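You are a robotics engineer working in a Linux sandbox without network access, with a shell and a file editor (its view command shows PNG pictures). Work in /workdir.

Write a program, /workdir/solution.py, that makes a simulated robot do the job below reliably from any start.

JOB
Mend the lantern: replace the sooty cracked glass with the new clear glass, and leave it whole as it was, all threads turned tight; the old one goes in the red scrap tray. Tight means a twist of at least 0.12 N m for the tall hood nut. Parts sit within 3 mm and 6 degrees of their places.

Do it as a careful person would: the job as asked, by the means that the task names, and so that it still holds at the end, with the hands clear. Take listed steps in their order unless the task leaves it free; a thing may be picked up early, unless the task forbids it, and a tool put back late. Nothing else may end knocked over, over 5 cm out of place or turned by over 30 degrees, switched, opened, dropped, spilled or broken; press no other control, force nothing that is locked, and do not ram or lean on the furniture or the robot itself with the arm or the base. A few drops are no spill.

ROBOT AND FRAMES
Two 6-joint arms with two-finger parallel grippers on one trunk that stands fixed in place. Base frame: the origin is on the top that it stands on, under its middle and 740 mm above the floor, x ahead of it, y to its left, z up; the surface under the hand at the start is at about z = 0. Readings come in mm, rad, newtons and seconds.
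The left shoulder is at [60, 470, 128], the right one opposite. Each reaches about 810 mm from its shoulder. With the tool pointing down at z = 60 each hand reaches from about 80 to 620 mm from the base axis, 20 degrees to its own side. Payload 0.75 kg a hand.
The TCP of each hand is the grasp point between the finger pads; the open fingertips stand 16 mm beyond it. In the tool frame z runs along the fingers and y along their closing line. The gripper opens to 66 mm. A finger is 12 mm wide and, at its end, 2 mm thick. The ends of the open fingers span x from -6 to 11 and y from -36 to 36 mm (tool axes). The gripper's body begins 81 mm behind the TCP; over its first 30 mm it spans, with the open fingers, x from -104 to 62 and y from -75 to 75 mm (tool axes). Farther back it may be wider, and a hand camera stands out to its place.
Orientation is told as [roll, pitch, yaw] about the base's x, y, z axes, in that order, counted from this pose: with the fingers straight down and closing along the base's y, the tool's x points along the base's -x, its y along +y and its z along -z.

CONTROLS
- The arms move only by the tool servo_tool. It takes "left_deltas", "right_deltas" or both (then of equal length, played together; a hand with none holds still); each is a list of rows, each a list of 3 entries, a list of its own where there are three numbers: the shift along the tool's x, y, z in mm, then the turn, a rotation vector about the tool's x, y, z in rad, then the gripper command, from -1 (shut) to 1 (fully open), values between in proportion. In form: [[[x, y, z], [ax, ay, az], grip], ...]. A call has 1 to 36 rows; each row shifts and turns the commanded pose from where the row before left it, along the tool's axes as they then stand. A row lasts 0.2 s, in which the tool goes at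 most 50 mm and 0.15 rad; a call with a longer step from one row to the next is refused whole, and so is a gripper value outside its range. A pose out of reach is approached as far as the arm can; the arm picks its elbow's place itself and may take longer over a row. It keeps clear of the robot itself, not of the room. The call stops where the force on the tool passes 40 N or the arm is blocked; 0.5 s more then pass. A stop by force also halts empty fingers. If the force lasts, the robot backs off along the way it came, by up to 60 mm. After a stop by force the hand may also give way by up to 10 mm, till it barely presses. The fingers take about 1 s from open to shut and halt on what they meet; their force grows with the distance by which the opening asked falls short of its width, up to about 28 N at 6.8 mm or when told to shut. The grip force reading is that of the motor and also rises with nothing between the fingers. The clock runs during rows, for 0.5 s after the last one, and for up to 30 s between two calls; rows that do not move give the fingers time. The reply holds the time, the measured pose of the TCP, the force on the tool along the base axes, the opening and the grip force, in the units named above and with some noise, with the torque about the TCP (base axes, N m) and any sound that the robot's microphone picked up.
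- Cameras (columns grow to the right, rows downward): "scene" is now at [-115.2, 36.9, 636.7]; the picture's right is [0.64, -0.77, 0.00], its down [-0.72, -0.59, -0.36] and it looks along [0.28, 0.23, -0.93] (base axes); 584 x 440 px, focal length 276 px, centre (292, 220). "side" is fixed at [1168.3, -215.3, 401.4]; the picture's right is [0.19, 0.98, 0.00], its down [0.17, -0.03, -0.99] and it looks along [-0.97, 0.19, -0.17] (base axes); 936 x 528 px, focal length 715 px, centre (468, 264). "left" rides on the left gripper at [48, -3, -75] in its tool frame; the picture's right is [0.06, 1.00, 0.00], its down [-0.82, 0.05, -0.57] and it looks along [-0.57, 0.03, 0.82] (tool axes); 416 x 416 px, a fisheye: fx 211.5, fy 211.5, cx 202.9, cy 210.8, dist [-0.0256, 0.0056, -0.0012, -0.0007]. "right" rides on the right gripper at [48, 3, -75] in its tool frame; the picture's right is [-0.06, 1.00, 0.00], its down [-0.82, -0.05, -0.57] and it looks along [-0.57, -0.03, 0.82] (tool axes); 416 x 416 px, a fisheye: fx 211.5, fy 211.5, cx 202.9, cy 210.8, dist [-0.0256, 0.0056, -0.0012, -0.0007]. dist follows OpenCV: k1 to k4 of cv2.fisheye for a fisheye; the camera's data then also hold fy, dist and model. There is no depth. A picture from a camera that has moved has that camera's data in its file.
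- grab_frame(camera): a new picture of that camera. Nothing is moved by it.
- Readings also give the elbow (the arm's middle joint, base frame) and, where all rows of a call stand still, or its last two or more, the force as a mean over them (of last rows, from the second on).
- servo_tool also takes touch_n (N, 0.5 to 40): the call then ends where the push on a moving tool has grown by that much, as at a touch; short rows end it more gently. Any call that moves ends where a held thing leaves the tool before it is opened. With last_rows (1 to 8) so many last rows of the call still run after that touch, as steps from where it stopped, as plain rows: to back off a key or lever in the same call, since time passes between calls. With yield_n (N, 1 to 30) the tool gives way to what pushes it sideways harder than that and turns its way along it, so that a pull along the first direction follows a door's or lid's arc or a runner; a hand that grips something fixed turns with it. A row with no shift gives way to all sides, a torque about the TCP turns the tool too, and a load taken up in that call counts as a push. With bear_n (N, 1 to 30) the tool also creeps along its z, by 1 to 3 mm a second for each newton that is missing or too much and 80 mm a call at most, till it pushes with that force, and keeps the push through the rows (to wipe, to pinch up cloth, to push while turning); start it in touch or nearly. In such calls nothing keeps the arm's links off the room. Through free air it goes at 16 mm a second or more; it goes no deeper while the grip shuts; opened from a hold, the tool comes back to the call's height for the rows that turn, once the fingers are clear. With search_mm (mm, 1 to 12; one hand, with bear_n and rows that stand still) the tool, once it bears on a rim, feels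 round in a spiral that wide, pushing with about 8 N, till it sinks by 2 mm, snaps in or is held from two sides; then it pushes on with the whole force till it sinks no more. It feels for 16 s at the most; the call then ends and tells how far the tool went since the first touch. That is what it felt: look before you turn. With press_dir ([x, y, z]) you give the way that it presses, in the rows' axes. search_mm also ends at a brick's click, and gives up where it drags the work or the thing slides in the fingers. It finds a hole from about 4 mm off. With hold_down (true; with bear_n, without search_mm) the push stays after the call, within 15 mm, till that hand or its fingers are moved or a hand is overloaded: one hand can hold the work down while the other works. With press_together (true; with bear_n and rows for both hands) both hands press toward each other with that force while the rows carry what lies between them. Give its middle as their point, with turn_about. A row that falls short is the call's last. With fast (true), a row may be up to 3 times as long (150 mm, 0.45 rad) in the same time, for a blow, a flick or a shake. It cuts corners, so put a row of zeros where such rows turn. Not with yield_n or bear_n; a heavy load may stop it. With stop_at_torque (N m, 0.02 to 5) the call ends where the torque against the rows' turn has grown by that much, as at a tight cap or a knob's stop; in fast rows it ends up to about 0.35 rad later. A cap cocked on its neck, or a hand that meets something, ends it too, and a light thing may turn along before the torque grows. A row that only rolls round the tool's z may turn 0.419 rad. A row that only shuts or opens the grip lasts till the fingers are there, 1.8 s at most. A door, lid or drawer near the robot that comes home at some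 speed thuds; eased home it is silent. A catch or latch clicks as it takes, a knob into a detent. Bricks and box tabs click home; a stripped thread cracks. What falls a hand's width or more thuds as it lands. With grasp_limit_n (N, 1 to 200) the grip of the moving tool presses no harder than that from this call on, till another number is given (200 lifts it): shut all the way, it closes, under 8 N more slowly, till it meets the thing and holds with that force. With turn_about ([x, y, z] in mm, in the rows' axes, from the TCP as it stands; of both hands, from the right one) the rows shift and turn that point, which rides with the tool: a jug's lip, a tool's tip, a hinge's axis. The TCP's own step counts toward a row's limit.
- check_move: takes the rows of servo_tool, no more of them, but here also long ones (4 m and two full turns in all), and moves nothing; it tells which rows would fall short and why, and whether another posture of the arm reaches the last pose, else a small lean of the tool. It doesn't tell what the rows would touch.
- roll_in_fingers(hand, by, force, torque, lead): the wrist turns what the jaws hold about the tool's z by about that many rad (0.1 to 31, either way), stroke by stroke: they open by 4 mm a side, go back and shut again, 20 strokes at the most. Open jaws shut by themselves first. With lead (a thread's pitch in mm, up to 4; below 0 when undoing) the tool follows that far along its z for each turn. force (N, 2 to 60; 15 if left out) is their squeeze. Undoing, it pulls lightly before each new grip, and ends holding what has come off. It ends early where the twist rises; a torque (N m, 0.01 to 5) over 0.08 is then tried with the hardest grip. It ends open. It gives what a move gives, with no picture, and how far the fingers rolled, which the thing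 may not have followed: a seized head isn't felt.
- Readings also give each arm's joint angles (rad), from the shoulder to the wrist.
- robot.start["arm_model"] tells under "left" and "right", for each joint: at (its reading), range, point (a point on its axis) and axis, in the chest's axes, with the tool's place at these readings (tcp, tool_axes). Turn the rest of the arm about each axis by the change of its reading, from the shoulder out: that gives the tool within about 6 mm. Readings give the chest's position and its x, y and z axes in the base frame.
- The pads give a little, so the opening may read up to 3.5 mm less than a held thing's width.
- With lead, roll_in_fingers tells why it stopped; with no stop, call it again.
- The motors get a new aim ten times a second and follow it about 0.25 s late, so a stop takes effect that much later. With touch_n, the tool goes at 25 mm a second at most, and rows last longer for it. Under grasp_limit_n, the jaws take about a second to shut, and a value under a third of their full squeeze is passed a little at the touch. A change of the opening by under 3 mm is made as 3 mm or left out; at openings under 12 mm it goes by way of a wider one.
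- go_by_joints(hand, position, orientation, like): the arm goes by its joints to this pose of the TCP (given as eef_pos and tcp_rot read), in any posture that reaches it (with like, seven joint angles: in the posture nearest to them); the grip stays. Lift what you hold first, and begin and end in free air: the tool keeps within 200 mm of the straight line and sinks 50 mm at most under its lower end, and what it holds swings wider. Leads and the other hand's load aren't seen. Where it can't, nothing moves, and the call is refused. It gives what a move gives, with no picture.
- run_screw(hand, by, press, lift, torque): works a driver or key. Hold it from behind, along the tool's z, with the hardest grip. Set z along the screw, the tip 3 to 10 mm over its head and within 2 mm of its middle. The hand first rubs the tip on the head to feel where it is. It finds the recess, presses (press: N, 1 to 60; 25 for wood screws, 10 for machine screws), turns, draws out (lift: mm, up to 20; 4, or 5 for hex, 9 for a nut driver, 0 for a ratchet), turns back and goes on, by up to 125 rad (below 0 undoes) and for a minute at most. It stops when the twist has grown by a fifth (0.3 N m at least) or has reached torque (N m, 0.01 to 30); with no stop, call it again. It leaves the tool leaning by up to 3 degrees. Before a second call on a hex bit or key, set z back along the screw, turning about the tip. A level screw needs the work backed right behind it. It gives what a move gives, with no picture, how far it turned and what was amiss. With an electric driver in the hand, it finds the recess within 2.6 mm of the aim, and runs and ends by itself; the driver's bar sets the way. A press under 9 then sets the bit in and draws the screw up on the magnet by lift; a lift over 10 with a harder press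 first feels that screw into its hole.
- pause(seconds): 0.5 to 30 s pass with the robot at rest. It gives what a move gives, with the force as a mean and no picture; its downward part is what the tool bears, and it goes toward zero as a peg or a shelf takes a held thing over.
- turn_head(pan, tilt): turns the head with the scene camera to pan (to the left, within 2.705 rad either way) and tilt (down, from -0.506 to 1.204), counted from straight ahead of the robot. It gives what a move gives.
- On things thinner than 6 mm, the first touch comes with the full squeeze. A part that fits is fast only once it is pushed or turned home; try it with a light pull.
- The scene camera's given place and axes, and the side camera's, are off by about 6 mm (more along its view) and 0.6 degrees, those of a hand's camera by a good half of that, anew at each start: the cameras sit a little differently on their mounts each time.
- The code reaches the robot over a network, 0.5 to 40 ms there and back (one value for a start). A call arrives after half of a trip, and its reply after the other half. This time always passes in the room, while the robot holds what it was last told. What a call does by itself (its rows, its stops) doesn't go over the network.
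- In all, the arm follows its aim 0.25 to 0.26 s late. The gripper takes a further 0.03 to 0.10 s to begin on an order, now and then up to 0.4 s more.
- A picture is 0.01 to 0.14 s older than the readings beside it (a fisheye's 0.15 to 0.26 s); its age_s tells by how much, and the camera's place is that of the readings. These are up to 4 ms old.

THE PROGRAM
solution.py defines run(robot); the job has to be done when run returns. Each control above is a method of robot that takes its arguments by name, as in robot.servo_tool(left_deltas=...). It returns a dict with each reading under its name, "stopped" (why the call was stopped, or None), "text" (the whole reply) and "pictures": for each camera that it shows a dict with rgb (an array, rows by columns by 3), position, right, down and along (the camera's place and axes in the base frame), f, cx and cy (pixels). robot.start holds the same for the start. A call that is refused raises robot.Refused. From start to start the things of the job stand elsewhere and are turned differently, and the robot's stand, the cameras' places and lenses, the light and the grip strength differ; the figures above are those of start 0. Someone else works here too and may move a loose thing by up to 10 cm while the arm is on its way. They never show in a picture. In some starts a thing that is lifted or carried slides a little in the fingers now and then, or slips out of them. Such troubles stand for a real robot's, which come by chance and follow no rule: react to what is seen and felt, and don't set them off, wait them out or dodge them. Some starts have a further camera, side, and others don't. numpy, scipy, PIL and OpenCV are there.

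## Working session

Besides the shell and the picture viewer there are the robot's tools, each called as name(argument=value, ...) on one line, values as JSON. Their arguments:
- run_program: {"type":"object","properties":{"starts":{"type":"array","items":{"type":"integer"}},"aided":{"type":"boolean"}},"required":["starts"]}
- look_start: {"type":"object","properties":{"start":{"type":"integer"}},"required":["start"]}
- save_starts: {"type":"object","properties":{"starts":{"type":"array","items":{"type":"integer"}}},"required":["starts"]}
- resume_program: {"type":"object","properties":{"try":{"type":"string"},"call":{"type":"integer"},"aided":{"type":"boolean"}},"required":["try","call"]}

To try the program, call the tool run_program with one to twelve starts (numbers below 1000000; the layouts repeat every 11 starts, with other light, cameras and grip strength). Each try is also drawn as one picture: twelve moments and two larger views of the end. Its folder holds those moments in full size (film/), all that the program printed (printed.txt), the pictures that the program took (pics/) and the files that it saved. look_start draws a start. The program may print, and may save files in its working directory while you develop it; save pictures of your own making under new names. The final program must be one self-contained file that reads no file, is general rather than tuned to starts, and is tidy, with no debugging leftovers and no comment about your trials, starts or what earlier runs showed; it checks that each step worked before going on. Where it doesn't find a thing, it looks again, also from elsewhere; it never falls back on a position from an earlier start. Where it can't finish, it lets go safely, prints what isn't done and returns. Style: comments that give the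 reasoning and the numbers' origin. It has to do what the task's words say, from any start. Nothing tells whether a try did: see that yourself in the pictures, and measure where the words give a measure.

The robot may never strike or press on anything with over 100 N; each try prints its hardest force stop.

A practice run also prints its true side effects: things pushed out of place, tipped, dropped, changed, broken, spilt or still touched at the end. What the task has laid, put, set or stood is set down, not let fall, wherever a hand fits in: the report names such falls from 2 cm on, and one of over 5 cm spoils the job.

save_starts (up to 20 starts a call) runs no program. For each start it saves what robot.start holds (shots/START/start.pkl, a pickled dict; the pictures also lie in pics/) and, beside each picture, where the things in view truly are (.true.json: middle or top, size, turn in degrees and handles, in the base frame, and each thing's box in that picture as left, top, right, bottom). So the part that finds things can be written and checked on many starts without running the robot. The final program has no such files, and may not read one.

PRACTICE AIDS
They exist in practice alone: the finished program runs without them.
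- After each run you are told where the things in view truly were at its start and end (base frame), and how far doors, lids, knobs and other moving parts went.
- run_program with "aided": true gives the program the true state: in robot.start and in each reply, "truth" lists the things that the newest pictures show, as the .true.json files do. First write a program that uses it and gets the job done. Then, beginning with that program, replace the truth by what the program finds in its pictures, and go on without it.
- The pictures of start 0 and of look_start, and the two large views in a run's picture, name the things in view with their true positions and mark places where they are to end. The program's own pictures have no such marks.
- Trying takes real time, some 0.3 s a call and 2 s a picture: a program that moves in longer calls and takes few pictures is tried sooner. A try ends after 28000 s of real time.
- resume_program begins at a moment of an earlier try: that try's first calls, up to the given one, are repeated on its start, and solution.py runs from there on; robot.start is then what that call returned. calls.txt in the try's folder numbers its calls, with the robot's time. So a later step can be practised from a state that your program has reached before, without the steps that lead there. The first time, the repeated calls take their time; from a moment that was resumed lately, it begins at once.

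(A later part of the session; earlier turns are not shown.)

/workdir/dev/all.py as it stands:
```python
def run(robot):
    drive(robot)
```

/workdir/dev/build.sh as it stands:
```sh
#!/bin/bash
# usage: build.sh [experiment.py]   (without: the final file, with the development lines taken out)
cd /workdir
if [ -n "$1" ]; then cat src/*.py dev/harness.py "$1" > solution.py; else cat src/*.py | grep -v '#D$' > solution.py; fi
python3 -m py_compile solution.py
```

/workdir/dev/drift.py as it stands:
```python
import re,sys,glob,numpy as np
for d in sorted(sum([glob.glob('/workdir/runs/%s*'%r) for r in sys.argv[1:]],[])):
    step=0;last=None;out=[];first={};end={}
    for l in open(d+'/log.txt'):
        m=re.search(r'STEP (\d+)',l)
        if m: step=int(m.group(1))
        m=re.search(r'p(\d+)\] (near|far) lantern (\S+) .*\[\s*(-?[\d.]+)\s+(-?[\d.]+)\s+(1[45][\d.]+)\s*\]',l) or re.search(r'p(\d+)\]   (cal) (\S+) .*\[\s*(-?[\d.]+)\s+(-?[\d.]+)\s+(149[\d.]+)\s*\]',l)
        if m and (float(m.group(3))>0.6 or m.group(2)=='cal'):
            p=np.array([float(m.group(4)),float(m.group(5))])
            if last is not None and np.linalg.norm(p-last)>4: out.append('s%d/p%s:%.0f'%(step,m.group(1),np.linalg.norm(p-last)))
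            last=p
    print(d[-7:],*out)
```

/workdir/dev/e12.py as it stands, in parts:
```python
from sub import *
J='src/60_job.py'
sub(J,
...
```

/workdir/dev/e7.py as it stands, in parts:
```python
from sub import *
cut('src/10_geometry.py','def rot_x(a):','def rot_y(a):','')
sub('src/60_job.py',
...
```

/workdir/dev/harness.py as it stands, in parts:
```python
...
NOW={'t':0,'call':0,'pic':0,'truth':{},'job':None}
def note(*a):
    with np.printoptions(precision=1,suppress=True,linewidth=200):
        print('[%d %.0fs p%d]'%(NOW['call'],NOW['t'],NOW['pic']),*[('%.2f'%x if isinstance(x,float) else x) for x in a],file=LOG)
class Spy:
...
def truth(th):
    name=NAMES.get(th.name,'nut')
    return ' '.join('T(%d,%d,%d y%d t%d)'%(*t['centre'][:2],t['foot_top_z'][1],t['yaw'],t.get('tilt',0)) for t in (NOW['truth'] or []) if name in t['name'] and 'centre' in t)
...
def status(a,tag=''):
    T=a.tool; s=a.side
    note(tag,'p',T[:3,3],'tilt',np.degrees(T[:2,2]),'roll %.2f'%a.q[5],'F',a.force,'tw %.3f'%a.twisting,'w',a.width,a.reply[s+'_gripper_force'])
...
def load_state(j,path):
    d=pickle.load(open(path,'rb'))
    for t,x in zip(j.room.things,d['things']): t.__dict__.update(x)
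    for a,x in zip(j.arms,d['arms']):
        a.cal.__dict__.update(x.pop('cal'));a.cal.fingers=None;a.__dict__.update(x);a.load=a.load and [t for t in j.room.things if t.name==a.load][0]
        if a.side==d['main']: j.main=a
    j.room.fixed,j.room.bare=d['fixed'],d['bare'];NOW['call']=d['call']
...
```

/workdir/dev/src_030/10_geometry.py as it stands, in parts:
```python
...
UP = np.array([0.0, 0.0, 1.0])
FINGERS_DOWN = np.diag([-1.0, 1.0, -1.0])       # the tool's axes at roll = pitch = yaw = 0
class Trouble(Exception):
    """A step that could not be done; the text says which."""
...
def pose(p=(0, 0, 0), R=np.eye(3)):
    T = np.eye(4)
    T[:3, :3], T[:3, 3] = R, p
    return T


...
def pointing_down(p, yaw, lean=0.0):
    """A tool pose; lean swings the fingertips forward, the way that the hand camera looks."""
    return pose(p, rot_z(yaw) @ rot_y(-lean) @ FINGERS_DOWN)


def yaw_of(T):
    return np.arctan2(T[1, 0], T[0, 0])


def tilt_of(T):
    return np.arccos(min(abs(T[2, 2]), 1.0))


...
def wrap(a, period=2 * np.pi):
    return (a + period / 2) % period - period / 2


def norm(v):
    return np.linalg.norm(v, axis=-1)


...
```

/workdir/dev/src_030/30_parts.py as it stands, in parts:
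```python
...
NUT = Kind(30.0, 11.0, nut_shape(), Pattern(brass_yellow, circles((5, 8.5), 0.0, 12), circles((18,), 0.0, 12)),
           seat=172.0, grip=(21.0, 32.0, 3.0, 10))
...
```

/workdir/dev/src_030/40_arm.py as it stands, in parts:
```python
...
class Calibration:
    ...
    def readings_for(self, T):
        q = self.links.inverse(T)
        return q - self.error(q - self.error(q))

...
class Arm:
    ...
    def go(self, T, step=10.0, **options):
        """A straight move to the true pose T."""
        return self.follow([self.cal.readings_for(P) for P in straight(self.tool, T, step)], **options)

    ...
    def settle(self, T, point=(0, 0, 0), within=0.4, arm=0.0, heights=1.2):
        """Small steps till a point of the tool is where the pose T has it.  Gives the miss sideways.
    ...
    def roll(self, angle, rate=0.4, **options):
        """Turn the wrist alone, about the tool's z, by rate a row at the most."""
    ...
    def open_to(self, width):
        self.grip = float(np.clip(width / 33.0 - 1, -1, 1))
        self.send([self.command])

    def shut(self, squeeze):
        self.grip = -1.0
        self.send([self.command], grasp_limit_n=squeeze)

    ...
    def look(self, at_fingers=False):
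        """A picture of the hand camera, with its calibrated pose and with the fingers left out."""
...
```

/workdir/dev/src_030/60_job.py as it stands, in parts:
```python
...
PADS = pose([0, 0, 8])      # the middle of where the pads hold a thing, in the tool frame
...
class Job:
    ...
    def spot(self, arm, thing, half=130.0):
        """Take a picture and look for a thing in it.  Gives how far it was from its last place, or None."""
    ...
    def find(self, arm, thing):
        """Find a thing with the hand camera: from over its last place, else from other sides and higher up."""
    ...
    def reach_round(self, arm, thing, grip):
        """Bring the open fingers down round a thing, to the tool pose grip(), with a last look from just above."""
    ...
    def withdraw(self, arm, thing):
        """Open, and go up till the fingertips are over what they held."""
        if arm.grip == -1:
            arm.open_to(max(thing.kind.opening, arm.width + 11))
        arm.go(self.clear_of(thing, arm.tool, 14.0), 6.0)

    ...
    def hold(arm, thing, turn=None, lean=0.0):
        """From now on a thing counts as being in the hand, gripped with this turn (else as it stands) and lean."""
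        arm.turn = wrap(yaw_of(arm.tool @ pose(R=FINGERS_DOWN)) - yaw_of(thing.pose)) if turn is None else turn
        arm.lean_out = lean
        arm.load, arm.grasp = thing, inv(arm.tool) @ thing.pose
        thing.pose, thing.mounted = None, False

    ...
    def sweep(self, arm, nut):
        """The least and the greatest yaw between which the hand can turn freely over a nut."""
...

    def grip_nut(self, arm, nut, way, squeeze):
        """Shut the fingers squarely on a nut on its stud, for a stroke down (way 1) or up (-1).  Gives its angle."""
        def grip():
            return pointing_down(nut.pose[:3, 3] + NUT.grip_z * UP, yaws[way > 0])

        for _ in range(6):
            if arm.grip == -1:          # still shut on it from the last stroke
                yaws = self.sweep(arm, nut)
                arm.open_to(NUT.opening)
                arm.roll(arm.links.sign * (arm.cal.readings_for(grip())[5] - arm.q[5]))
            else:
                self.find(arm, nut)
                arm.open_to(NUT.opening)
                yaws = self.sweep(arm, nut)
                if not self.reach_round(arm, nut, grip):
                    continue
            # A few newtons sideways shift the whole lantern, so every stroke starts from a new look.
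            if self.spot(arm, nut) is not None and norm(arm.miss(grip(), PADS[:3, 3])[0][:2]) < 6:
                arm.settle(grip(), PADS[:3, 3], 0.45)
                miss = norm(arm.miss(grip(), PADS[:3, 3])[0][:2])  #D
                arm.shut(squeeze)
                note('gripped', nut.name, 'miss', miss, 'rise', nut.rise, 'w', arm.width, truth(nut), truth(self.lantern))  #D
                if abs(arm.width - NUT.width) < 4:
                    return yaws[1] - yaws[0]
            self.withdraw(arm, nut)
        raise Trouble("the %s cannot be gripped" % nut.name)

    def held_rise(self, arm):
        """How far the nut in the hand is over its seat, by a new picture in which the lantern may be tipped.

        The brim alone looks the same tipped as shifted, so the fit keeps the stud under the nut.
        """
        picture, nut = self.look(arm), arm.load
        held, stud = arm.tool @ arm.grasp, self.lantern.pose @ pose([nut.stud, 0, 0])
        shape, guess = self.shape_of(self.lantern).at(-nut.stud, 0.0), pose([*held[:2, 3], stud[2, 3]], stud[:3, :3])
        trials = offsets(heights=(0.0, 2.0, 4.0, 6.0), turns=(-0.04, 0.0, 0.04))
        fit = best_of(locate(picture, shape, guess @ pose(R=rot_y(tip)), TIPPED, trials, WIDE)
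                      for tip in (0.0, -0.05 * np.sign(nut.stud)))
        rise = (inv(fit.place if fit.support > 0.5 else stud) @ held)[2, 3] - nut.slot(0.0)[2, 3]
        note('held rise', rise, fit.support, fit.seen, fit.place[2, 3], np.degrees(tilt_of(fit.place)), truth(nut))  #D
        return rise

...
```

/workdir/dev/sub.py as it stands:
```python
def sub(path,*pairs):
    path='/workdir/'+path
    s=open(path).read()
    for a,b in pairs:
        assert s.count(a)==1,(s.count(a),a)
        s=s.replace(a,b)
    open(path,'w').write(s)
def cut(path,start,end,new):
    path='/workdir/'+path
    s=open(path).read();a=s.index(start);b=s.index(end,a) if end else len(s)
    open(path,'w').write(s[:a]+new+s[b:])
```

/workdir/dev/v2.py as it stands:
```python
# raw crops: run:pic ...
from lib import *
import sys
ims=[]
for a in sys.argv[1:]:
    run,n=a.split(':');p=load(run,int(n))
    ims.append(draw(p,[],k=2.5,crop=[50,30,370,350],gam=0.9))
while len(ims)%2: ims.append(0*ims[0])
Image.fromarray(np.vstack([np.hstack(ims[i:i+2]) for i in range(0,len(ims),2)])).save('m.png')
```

```bash
cd /workdir && for s in 80 67 85; do echo == $s; sed -n '/STEP 12/,/STEP 14/p' runs/030_start$s/log.txt | grep -v "trace\|from\|twist" | cut -c1-170 | head -32; done
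```

```text
== 80
[806 1000s p101] STEP 12 put on the second nut real 2248 cpu 81
[809 1006s p102] near second nut 0.95 0.75 75 [-0.4  0.  -0.2  0.2  0.1  0. ] [280.9 289.9  30.1]
[809 1006s p102] grip second nut 0.12 0.00 0.00
[813 1010s p103] near second nut 0.86 0.75 83 [-0.2 -0.   0.2  0.3  0.2 -0. ] [280.7 290.   30.3]
[818 1015s p103] shut p [279.2 290.9  31. ] tilt [-0.3  0.5] roll 0.05 F [ 0.2 -0.4  1.8] tw 0.017 w 20.70 8.30
[821 1019s p104]   held second nut 0.96 52 [ 0.1 -0.  -0.4 -0.4 -0.1  0. ] 20.70
[824 1026s p105]   held second nut 0.98 52 [-0.1 -0.   0.1 -0.1 -0.1  0. ] 20.70
[824 1026s p105] near lantern 0.92 0.69 130 [ 0.3 -0.1 -0.1  0.5  0.3 -0.4] [100.1 146.3 149.8]
[833 1034s p105]   steered [ 0.4  0.4 -5.9] [-0.3  0.3  0.4]
[839 1039s p105] lowered -1.0 p [ 91.6 194.6 178.4] tilt [-0.2  1.5] roll 2.74 F [-2.7  5.7  0.3] tw -0.010 w 20.00 8.60
[841 1040s p106]   held second nut 0.80 55 [ 1.6 -0.1 -0.5 -0.1  1.6  0. ] 20.00
[841 1040s p106] held rise 3.92 0.97 104 150.06 0.69 
[844 1045s p107]   held second nut 0.89 55 [ 0.1 -0.2 -0.3  0.5  0.4  0. ] 20.00
[844 1045s p107] held rise 3.03 0.95 104 149.93 0.86 
[848 1049s p108]   held second nut 0.91 54 [-0.4  0.1 -0.9 -0.  -0.8  0. ] 20.00
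[848 1049s p108] held rise 3.14 0.97 110 154.31 2.37 
[849 1050s p108] STEP 13 tighten the second nut real 2386 cpu 83
[853 1056s p109] near lantern 0.16 0.23 224 [-7.7 -0.2 -1.4 -0.2 -0.3 -2. ] [ 98.8 154.  148.5]
[853 1056s p109] far lantern 0.67 0.40 143 0.48 [104.1 111.1 149.9] [ 0. -0.  1.] 
[853 1056s p109]   own second nut 0.89 72 [ 0.2 -0.3  3.6  0.1  0.1  0. ]
[857 1066s p110] near lantern 0.94 0.90 249 [ 0.3 -0.3 -0.5  0.7  0.3 -0.6] [103.8 110.7 149.4]
[857 1066s p110]   own second nut 0.92 49 [ 0. -0.  4. -0. -0. -0.]
[861 1074s p111] near lantern 0.91 0.86 274 [ 0.1  0.  -0.3 -0.   0.1  0.3] [103.9 110.7 149.1]
[861 1074s p111]   own second nut 0.83 82 [-0.2  0.2  3.3 -0.1  0.  -0. ]
[868 1080s p112] near lantern 0.89 0.82 203 [-0.3 -0.1  0.2 -0.2 -0.2 -0.1] [103.7 110.9 149.3]
[868 1080s p112]   own second nut 0.88 84 [ 0.  -0.   3.4 -0.2 -0.1 -0. ]
[871 1083s p112] gripped second nut miss 0.53 rise 3.35 w 20.90  
[878 1094s p113] near lantern 0.89 0.83 206 [ 0.3  0.5 -0.1  0.2  0.2 -0.1] [104.2 110.8 149.2]
[878 1094s p113]   own second nut 0.85 84 [-0.2  0.2  2.8 -0.3 -0.3 -0. ]
[882 1098s p113] gripped second nut miss 0.24 rise 2.82 w 21.10  
[889 1109s p114] near lantern 0.85 0.78 211 [ 0.2  0.1  0.1  0.   0.2 -0.3] [104.4 110.6 149.3]
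[889 1109s p114]   own second nut 0.85 84 [-0.3  0.2  2.  -0.3 -0.1 -0. ]
== 67
[721 918s p92] STEP 12 put on the second nut real 2002 cpu 67
[724 924s p93] near second nut 0.92 0.83 74 [ 0.1 -0.2 -0.4  0.2 -0.3  0. ] [449.6 218.8  30.4]
[724 924s p93] grip second nut 0.05 0.00 0.00
[728 927s p94] near second nut 0.87 0.50 82 [0.1 0.2 0.5 0.2 0.2 0. ] [449.8 218.8  30.8]
[734 934s p94] shut p [448.2 220.3  30.4] tilt [-0.4  0.2] roll 0.01 F [-2.3  1.2  1.9] tw -0.004 w 20.20 9.00
[737 937s p95]   held second nut 0.95 55 [ 0.5  0.5 -0.2 -0.9 -0.   0. ] 20.20
[741 947s p96]   held second nut 0.83 53 [-0.1  0.   0.2 -0.4 -0.2 -0. ] 20.20
[741 947s p96] near lantern 0.86 0.76 159 [-3.9  0.1 -0.  -0.  -1.  -3.6] [175.9   6.1 149.4]
[746 951s p96]   steered [ 0.1 -0.  -5.6] [ 0.3 -0.   0.1]
[757 959s p96] lowered -0.2 p [133.6  34.3 176.6] tilt [-0.3  0.1] roll 2.65 F [-1.3  8.6 -0.5] tw 0.022 w 20.20 8.70
[759 960s p97]   held second nut 0.89 55 [ 1.3 -0.2  0.1  0.2  0.2 -0. ] 20.20
[759 960s p97] held rise 5.81 0.91 170 148.27 0.86 
[762 965s p98]   held second nut 0.91 57 [ 0.5  0.2  0.1  0.   0.7 -0. ] 20.20
[762 965s p98] held rise 3.38 1.00 78 149.76 1.04 
[767 970s p99]   held second nut 0.95 56 [-0.8 -0.2 -4.2  0.6  1.  -0. ] 20.20
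[767 970s p99] held rise 3.10 1.00 81 151.24 1.36 
[768 972s p99] STEP 13 tighten the second nut real 2143 cpu 69
[772 977s p100] near lantern 0.16 0.14 201 [ 8.2  8.8 -0.2  0.5 -0.1  0.3] [187.7   8.2 149.2]
[772 977s p100] far lantern 0.98 0.00 91 0.26 [195.9 -13.9 149.5] [-0.  0.  1.] 
[776 988s p101] near lantern 0.14 0.20 228 [-2.3  2.5 -1.7 -0.1  0.5 -4.8] [175.5   9.5 147.6]
[776 988s p101] far lantern 0.85 0.83 209 0.61 [196.2 -13.9 149.5] [ 0. -0.  1.] 
[776 988s p101]   own second nut 0.95 75 [-0.2  0.7  3.2 -0.  -0.1  0. ]
[780 997s p102] near lantern 0.91 0.85 279 [-0.4  0.1 -0.3 -0.4 -0.5 -0.6] [196.  -13.6 149.3]
[780 997s p102]   own second nut 0.84 82 [ 0.4 -0.4  4.2 -0.1  0.2 -0. ]
[788 1004s p103] near lantern 0.81 0.82 262 [ 0.3 -0.2 -0.1  0.1  0.2  0.4] [196.2 -13.9 149.2]
[788 1004s p103]   own second nut 0.93 84 [ 0.   0.2  4.   0.  -0.2  0. ]
[790 1007s p103] gripped second nut miss 0.31 rise 3.98 w 21.20  
[797 1018s p104] near lantern 0.82 0.85 273 [-0.6 -0.1 -0.3 -0.1  0.1 -0.1] [195.6 -13.7 148.8]
[797 1018s p104]   own second nut 0.90 84 [-0.   0.3  3.5  0.1 -0.2  0. ]
[800 1021s p104] gripped second nut miss 0.39 rise 3.54 w 20.50  
[807 1031s p105] near lantern 0.80 0.87 251 [-0.3  0.1  0.2  0.2  0.  -0.4] [195.4 -13.4 149. ]
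[807 1031s p105]   own second nut 0.89 84 [-0.1  0.4  2.8 -0.  -0.1  0. ]
== 85
[827 1015s p107] STEP 12 put on the second nut real 2280 cpu 77
[830 1019s p108] near second nut 0.81 0.83 75 [ 0.1 -0.2 -0.6  0.3 -0.1 -0. ] [280.5 269.8  29.5]
[830 1019s p108] grip second nut 0.05 0.00 0.00
[834 1023s p109] near second nut 0.82 0.83 82 [ 0.  -0.   0.3  0.   0.1 -0. ] [280.5 269.7  29.8]
[839 1028s p109] shut p [280.8 270.2  32.3] tilt [0.1 0.3] roll -0.02 F [ 4.8 -4.4 -0.7] tw -0.051 w 21.10 10.60
[842 1032s p110]   held second nut 0.89 54 [ 0.8  0.5 -0.4 -0.3  0.4  0. ] 21.10
[845 1039s p111]   held second nut 0.94 54 [ 0.1  0.  -0.1  0.   0.4  0. ] 21.10
[845 1039s p111] near lantern 0.88 0.55 129 [ 2.3  3.5 -0.1  0.3 -0.3 -3.2] [ 95.4 102.8 149.4]
[848 1041s p112]   held second nut 0.94 54 [-0.   0.   0.1 -0.3  0.2  0. ] 21.10
[848 1041s p112] near lantern 0.89 0.56 131 [ 0.3  0.1  0.2  0.   0.3 -1.1] [ 95.5 102.5 149.6]
[857 1048s p112]   steered [-0.  -0.3 -4.8] [-0.5  0.4  0.1]
[863 1053s p112] lowered -0.1 p [ 80.2 150.9 180.9] tilt [0.2 2.4] roll 2.58 F [ 0.7  3.1 -2. ] tw 0.022 w 20.40 8.10
[865 1054s p113]   held second nut 0.95 58 [ 0.7  0.2 -1.4  0.1  2.1 -0. ] 20.40
[865 1054s p113] held rise 4.77 0.91 119 148.90 0.59 
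[868 1058s p114]   held second nut 0.89 54 [-0.5 -0.4 -0.3  1.2 -0.2  0. ] 19.90
[868 1058s p114] held rise 4.12 1.00 84 148.80 1.30 
[872 1062s p115]   held second nut 0.86 51 [-0.3  0.  -0.2 -0.3 -1.3 -0. ] 19.90
[872 1062s p115] held rise 3.58 1.00 86 154.22 2.34 
[873 1064s p115] STEP 13 tighten the second nut real 2414 cpu 79
[877 1070s p116] near lantern 0.25 0.31 168 [ 4.1  1.9 -0.3 -0.6 -0.6  1.1] [ 98.5  99.2 149.3]
[877 1070s p116] far lantern 0.66 0.42 151 0.48 [113.1  77.7 149.8] [0. 0. 1.] 
[877 1070s p116]   own second nut 0.80 71 [ 0.2 -1.8  3.6  0.1  0.4  0. ]
[881 1080s p117] near lantern 0.90 0.86 250 [-0.1 -0.6 -0.8  0.8  0.3  1.3] [112.5  77.6 149. ]
[881 1080s p117]   own second nut 0.96 49 [-0.   0.   5.1 -0.  -0.  -0. ]
[885 1087s p118] near lantern 0.80 0.66 275 [ 0.3 -0.  -0.3  0.2 -0.   0. ] [112.6  77.4 148.7]
[885 1087s p118]   own second nut 0.87 83 [-0.1  0.2  4.  -0.2  0.1 -0. ]
[893 1094s p119] near lantern 0.89 0.80 192 [ 0.  -0.2  0.4 -0.2 -0.3 -0.2] [112.4  77.3 149.1]
[893 1094s p119]   own second nut 0.83 84 [-0.1  0.1  3.9 -0.3  0.  -0. ]
[895 1096s p119] gripped second nut miss 0.49 rise 3.88 w 20.40  
[902 1108s p120] near lantern 0.81 0.70 205 [-0.5  0.2  0.1 -0.4  0.4  0.5] [112.5  77.8 149.3]
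[902 1108s p120]   own second nut 0.87 84 [-0.3  0.3  3.  -0.2 -0.  -0. ]
[904 1110s p120] gripped second nut miss 0.43 rise 3.05 w 20.40  
```

```bash
cd /workdir && python3 dev/drift.py 023 027; sed -n 845,856p runs/030_start80/calls.txt | cut -c1-250; sed -n 765,773p runs/030_start67/calls.txt | cut -c1-250
```

```text
start59
start60 s7/p63:13 s8/p71:15 s8/p80:5
start61 s6/p58:6 s7/p67:7
start62 s11/p80:6
start63 s6/p58:4 s7/p88:5 s11/p129:41
start64 s11/p105:5
start65 s7/p64:7 s8/p72:8 s11/p92:5
start66 s1/p2:5 s13/p97:5
start67
start68
start69 s11/p92:5
start70 s13/p113:4
start71 s2/p17:5 s7/p63:13 s8/p73:14 s13/p105:8
start72 s3/p27:5 s3/p35:5 s6/p61:5 s7/p70:5
start73 s1/p2:4
start74 s6/p55:5 s7/p64:4
start75
start76 s7/p64:5 s8/p72:6
start77
845 1046.5 s servo_tool
846 1047.8 s servo_tool
847 1048.8 s pause
848 1048.8 s grab_frame
849 1050.5 s servo_tool
850 1051.5 s servo_tool
851 1054.8 s servo_tool
852 1055.9 s pause
853 1055.9 s grab_frame
854 1059.9 s servo_tool
855 1065.5 s servo_tool
856 1066.5 s pause
765 969.2 s servo_tool
766 970.2 s pause
767 970.2 s grab_frame
768 971.8 s servo_tool
769 972.8 s servo_tool
770 976.2 s servo_tool
771 977.2 s pause
772 977.2 s grab_frame
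773 980.9 s servo_tool
```

```bash
cd /workdir && cat > dev/r7.py <<'EOF'
def run(robot):
    j=NOW['job']=Job(Spy(robot))
    load_state(j,'/workdir/runs/030_start67/state13.pkl')
    a=j.main;nut=j.nuts[1]
    def t(tag):
        a.look()
        status(a,tag);note('     ',truth(j.lantern),truth(nut),a.reply[a.side+'_ft_torque'])
    t('start')
    yaws=j.sweep(a,nut)
    a.open_to(32);t('opened')
    g=pointing_down(nut.pose[:3,3]+NUT.grip_z*UP,yaws[1])
    ang=a.links.sign*(a.cal.readings_for(g)[5]-a.q[5]);note('angle',ang,nut.pose[:3,3])
    for i in range(9):
        a.roll(ang/9);t('roll %d'%i)
EOF
dev/build.sh dev/r7.py
```

```text
(no output)
```

resume_program(try="030_start67", call=768, aided=true)

```text
start 67: the program ran to its end; ended at 993 s after 32 calls; force stops 0; side effects: none; picture: runs/031_start67/film.png
truly, at the start (base frame, mm): lantern tank middle [166.0, 2.0, 75.0], turned 146.0 degrees; new clear glass middle [67.0, 299.0, 43.0], turned -156.0 degrees; green hood middle [165.0, 1.0, 154.0], turned 146.0 degrees; tall hood nut middle [208.0, -28.0, 157.0], turned 146.0 degrees; tall hood nut middle [122.0, 30.0, 157.0], turned 146.0 degrees; sooty cracked glass middle [165.0, 1.0, 101.0], turned 146.0 degrees; scrap top [29.0, -267.0, 4.0], turned 56.0 degrees; red scrap tray middle [29.0, -267.0, 13.0], turned 56.0 degrees; spare glass board middle [120.0, 285.0, 4.0], turned 107.0 degrees
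truly, at the end (base frame, mm): lantern tank middle [169.0, 9.0, 75.0], turned 141.0 degrees; new clear glass middle [167.0, 7.0, 101.0], turned -106.0 degrees; green hood middle [167.0, 7.0, 154.0], turned 141.0 degrees; tall hood nut middle [208.0, -25.0, 157.0], turned 148.0 degrees; tall hood nut middle [127.0, 40.0, 161.0], turned -129.0 degrees; sooty cracked glass middle [28.0, -269.0, 39.0], turned 101.0 degrees; scrap top [29.0, -267.0, 4.0], turned 56.0 degrees; spare glass board middle [120.0, 285.0, 4.0], turned 107.0 degrees; lantern leaflet middle [-170.0, 17.0, 133.0], turned 89.0 degrees; red scrap tray middle [29.0, -267.0, 13.0], turned 56.0 degrees; tape gun board middle [195.0, -170.0, -201.0], turned 90.0 degrees
```

```bash
cd /workdir && cut -c1-200 runs/031_start67/log.txt; cd dev; python3 v2.py 030_67:99 030_67:100 031_67:2 031_67:11
```

```text
[770 973s p1] start p [131.9  34.7 180.5] tilt [-0.7  0.8] roll -2.75 F [-1.3  2.4  0.7] tw 0.004 w 20.20 8.70
[770 973s p1]       T(169,9,149 y141 t0) T(209,-25,172 y147 t0) T(128,41,177 y-170 t0) [0.17, -0.09, 0.01]
[773 975s p2] opened p [132.2  33.1 180.2] tilt [-0.5  0.4] roll -2.75 F [ 0.1 -1.4  1.5] tw 0.011 w 32.00 0.00
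[773 975s p2]       T(169,9,149 y141 t0) T(208,-25,172 y147 t0) T(128,41,176 y-170 t0) [0.15, 0.11, 0.02]
[773 975s p2] angle -5.46 [134.2  37.5 175.4]
[776 977s p3] roll 0 p [133.1  33.4 180. ] tilt [-0.2  0.5] roll -2.14 F [-0.2  2.3 -0.3] tw -0.035 w 32.00 0.10
[776 977s p3]       T(169,9,149 y141 t0) T(208,-25,172 y147 t0) T(128,41,176 y-170 t0) [-0.11, 0.09, -0.04]
[779 979s p4] roll 1 p [133.6  33.6 179.9] tilt [-0.3  0.5] roll -1.54 F [-0.3  0.9  0.1] tw 0.023 w 32.00 0.10
[779 979s p4]       T(169,9,149 y141 t0) T(208,-25,172 y147 t0) T(128,41,176 y-170 t0) [-0.07, 0.04, 0.02]
[782 981s p5] roll 2 p [134.5  34.2 179.5] tilt [-0.3  0.6] roll -0.93 F [ 0.6 -2.   2.7] tw 0.007 w 32.00 0.90
[782 981s p5]       T(169,9,149 y141 t0) T(208,-25,172 y148 t0) T(127,40,176 y-163 t0) [0.19, 0.12, 0.02]
[785 983s p6] roll 3 p [133.6  34.7 179.3] tilt [-0.3  0.8] roll -0.32 F [-0.2  1.2  0.3] tw -0.015 w 32.00 0.00
[785 983s p6]       T(169,9,149 y141 t0) T(208,-25,172 y148 t0) T(127,40,176 y-140 t0) [0.06, 0.1, -0.01]
[788 985s p7] roll 4 p [133.4  34.7 179.3] tilt [-0.4  0.7] roll 0.28 F [-0.9  6.5 -2.3] tw 0.018 w 32.00 0.00
[788 985s p7]       T(169,9,149 y141 t0) T(208,-25,172 y148 t0) T(127,40,176 y-140 t0) [-0.17, 0.05, 0.01]
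[791 987s p8] roll 5 p [133.4  34.  179.5] tilt [-0.4  0.7] roll 0.89 F [-0.3  2.7 -0.9] tw 0.019 w 32.00 0.10
[791 987s p8]       T(169,9,149 y141 t0) T(208,-25,172 y148 t0) T(127,40,176 y-140 t0) [-0.2, 0.06, 0.01]
[794 989s p9] roll 6 p [133.   34.  179.4] tilt [-0.5  0.6] roll 1.50 F [ 0.   1.  -0.2] tw 0.001 w 32.00 0.10
[794 989s p9]       T(169,9,149 y141 t0) T(208,-25,172 y148 t0) T(127,40,176 y-140 t0) [-0.05, 0.07, 0.0]
[797 991s p10] roll 7 p [133.6  34.3 179.4] tilt [-0.3  0.8] roll 2.10 F [-0.9  5.2 -1.3] tw 0.006 w 32.00 0.80
[797 991s p10]       T(169,9,149 y141 t0) T(208,-25,172 y148 t0) T(127,40,176 y-139 t0) [-0.12, 0.01, 0.0]
[800 993s p11] roll 8 p [133.5  34.  179.3] tilt [-0.3  0.7] roll 2.71 F [ 0.2 -1.   1. ] tw -0.015 w 32.00 0.00
[800 993s p11]       T(169,9,149 y141 t0) T(208,-25,172 y148 t0) T(127,40,176 y-129 t0) [0.07, 0.07, -0.01]
```

View /workdir/dev/m.png

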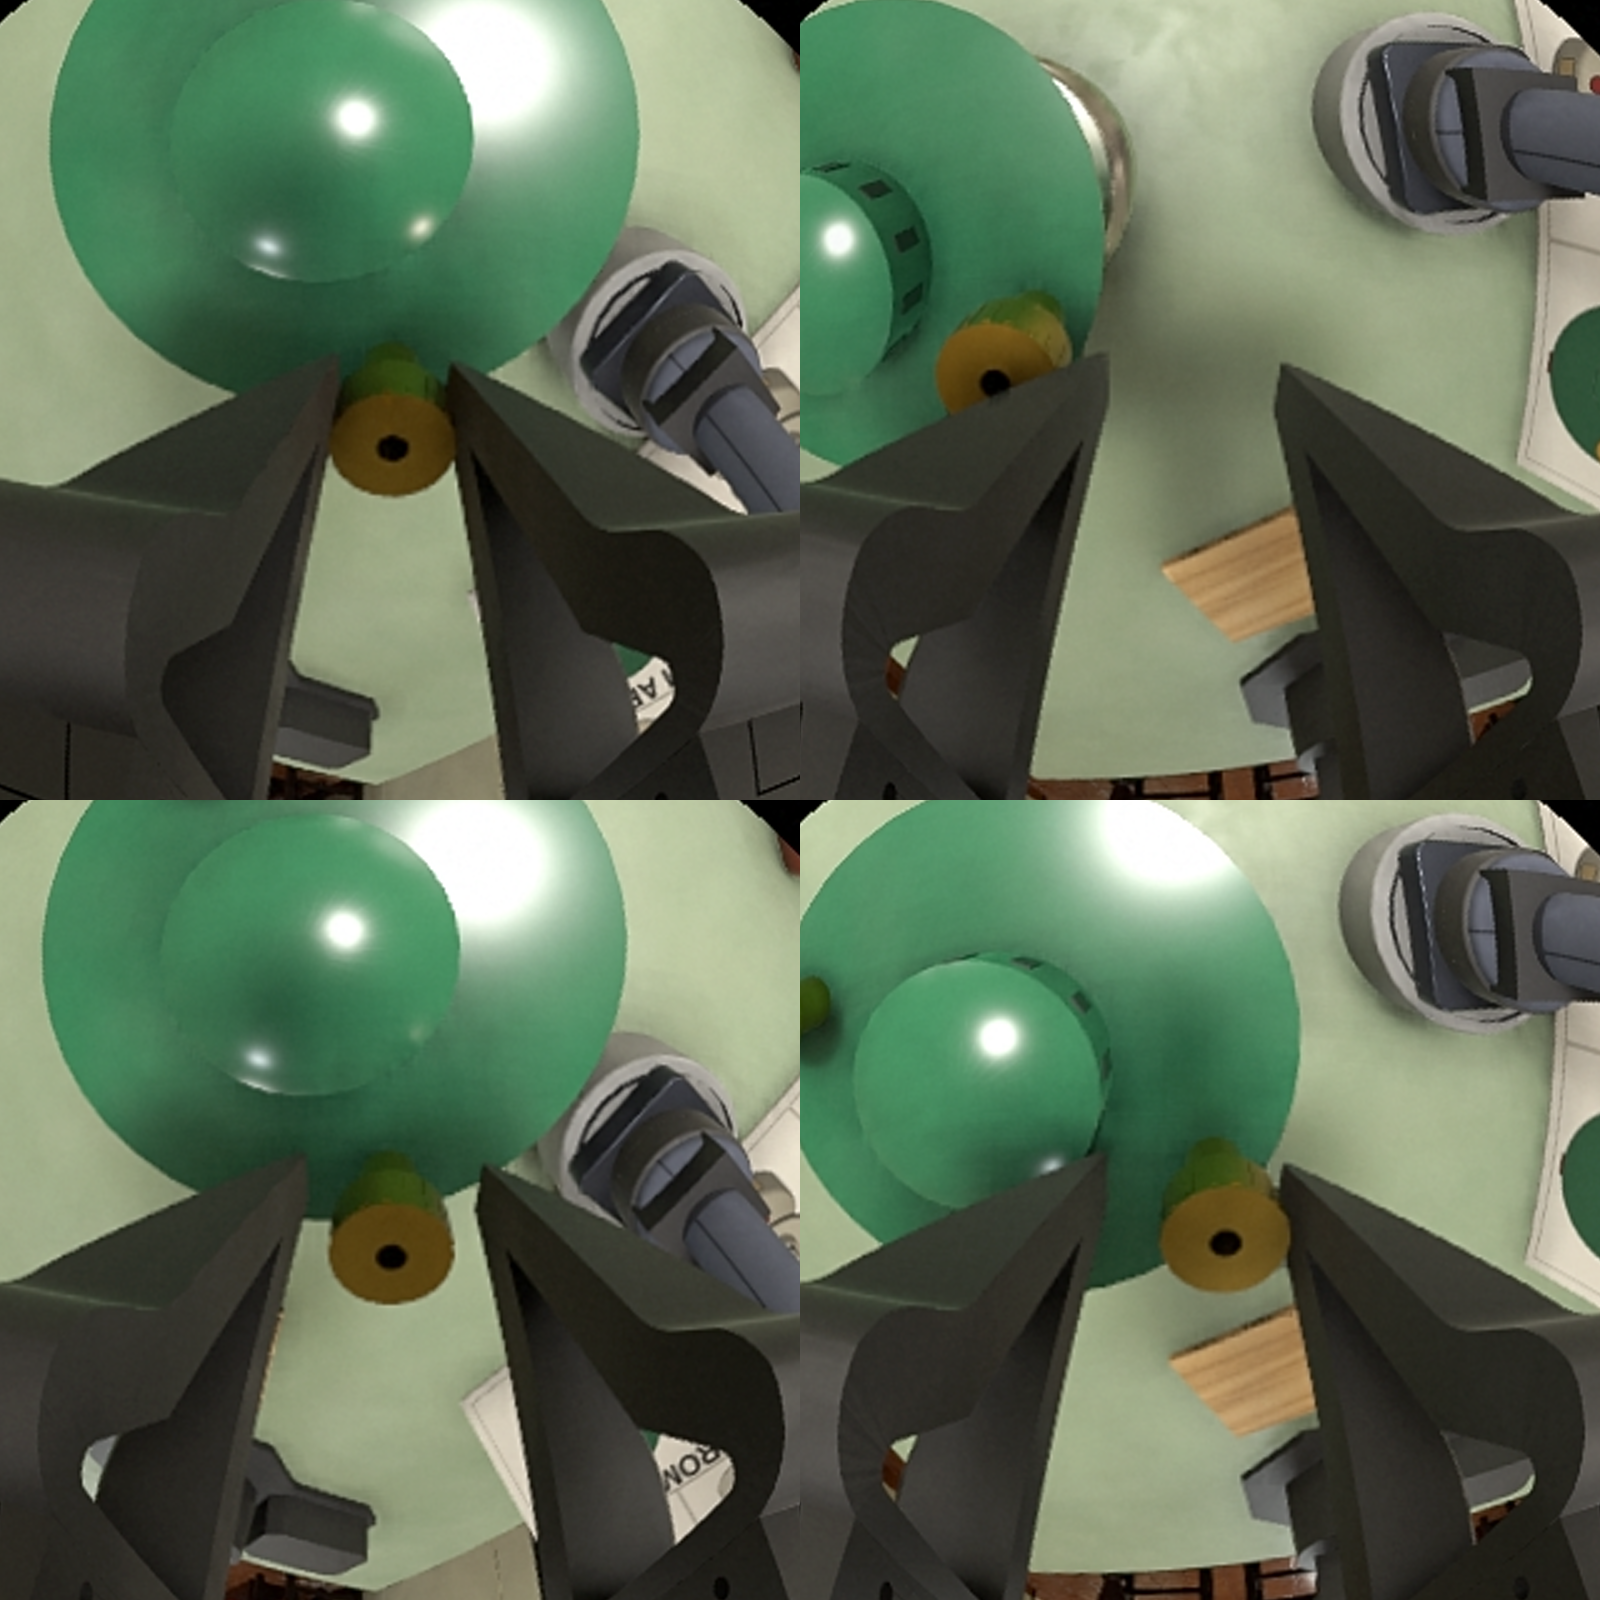

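```bash
cd /workdir/dev && cat > e13.py <<'EOF'
from sub import *
J='src/60_job.py'
cut(J,'    def grip_nut(self','    def held_rise(self','''    def centre_on(self, arm, nut, yaw, within):
        """Look at the nut between the open fingers, and bring them squarely round it.  Gives whether it is there."""
        if self.spot(arm, nut) is None:
            return False
        grip = pointing_down(nut.pose[:3, 3] + NUT.grip_z * UP, yaw)
        note('  centre', arm.miss(grip, PADS[:3, 3])[0])  #D
        if norm(arm.miss(grip, PADS[:3, 3])[0][:2]) > 6:
            return False
        arm.settle(grip, PADS[:3, 3], within)
        return True

    def grip_nut(self, arm, nut, way, squeeze):
        """Shut the fingers squarely on a nut on its stud, for a stroke down (way 1) or up (-1).  Gives its angle.

        A few newtons sideways shift the whole lantern, so every stroke starts from a new look.  So does the turn
        back: the open fingers pass the nut by just 5 mm, and the hand springs aside as they let go.
        """
        def grip():
            return pointing_down(nut.pose[:3, 3] + NUT.grip_z * UP, yaws[way > 0])

        for _ in range(6):
            if arm.grip == -1:          # still shut on it from the last stroke
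                yaws = self.sweep(arm, nut)
                arm.open_to(NUT.opening)
                there = self.centre_on(arm, nut, hand_yaw(arm.tool), 1.2)
                if there:
                    arm.roll(arm.links.sign * (arm.cal.readings_for(grip())[5] - arm.q[5]))
            else:
                self.find(arm, nut)
                arm.open_to(NUT.opening)
                yaws = self.sweep(arm, nut)
                there = self.reach_round(arm, nut, grip)
            if there and self.centre_on(arm, nut, yaws[way > 0], 0.45):
                miss = norm(arm.miss(grip(), PADS[:3, 3])[0][:2])  #D
                arm.shut(squeeze)
                note('gripped', nut.name, 'miss', miss, 'rise', nut.rise, 'w', arm.width, truth(nut), truth(self.lantern))  #D
                if abs(arm.width - NUT.width) < 4:
                    return yaws[1] - yaws[0]
            self.withdraw(arm, nut)
        raise Trouble("the %s cannot be gripped" % nut.name)

''')
sub(J,("wrap(yaw_of(arm.tool @ pose(R=FINGERS_DOWN)) - yaw_of(thing.pose))","wrap(hand_yaw(arm.tool) - yaw_of(thing.pose))"))
sub('src/10_geometry.py',('''def tilt_of(T):''','''def hand_yaw(T):
    """The yaw that pointing_down takes for the tool pose T."""
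    return yaw_of(T @ pose(R=FINGERS_DOWN))


def tilt_of(T):'''))
EOF
python3 e13.py; cd ..; grep -n "def withdraw" -A7 src/60_job.py
```

```text
546:    def withdraw(self, arm, thing):
547-        """Open, and go up till the fingertips are over what they held."""
548-        if arm.grip == -1:
549-            arm.open_to(max(thing.kind.opening, arm.width + 11))
550-        arm.go(self.clear_of(thing, arm.tool, 14.0), 6.0)
551-
552-    @staticmethod
553-    def hold(arm, thing, turn=None, lean=0.0):
```

```bash
cd /workdir && dev/build.sh dev/all.py && cp -r src dev/src_032
```

```text
(no output)
```

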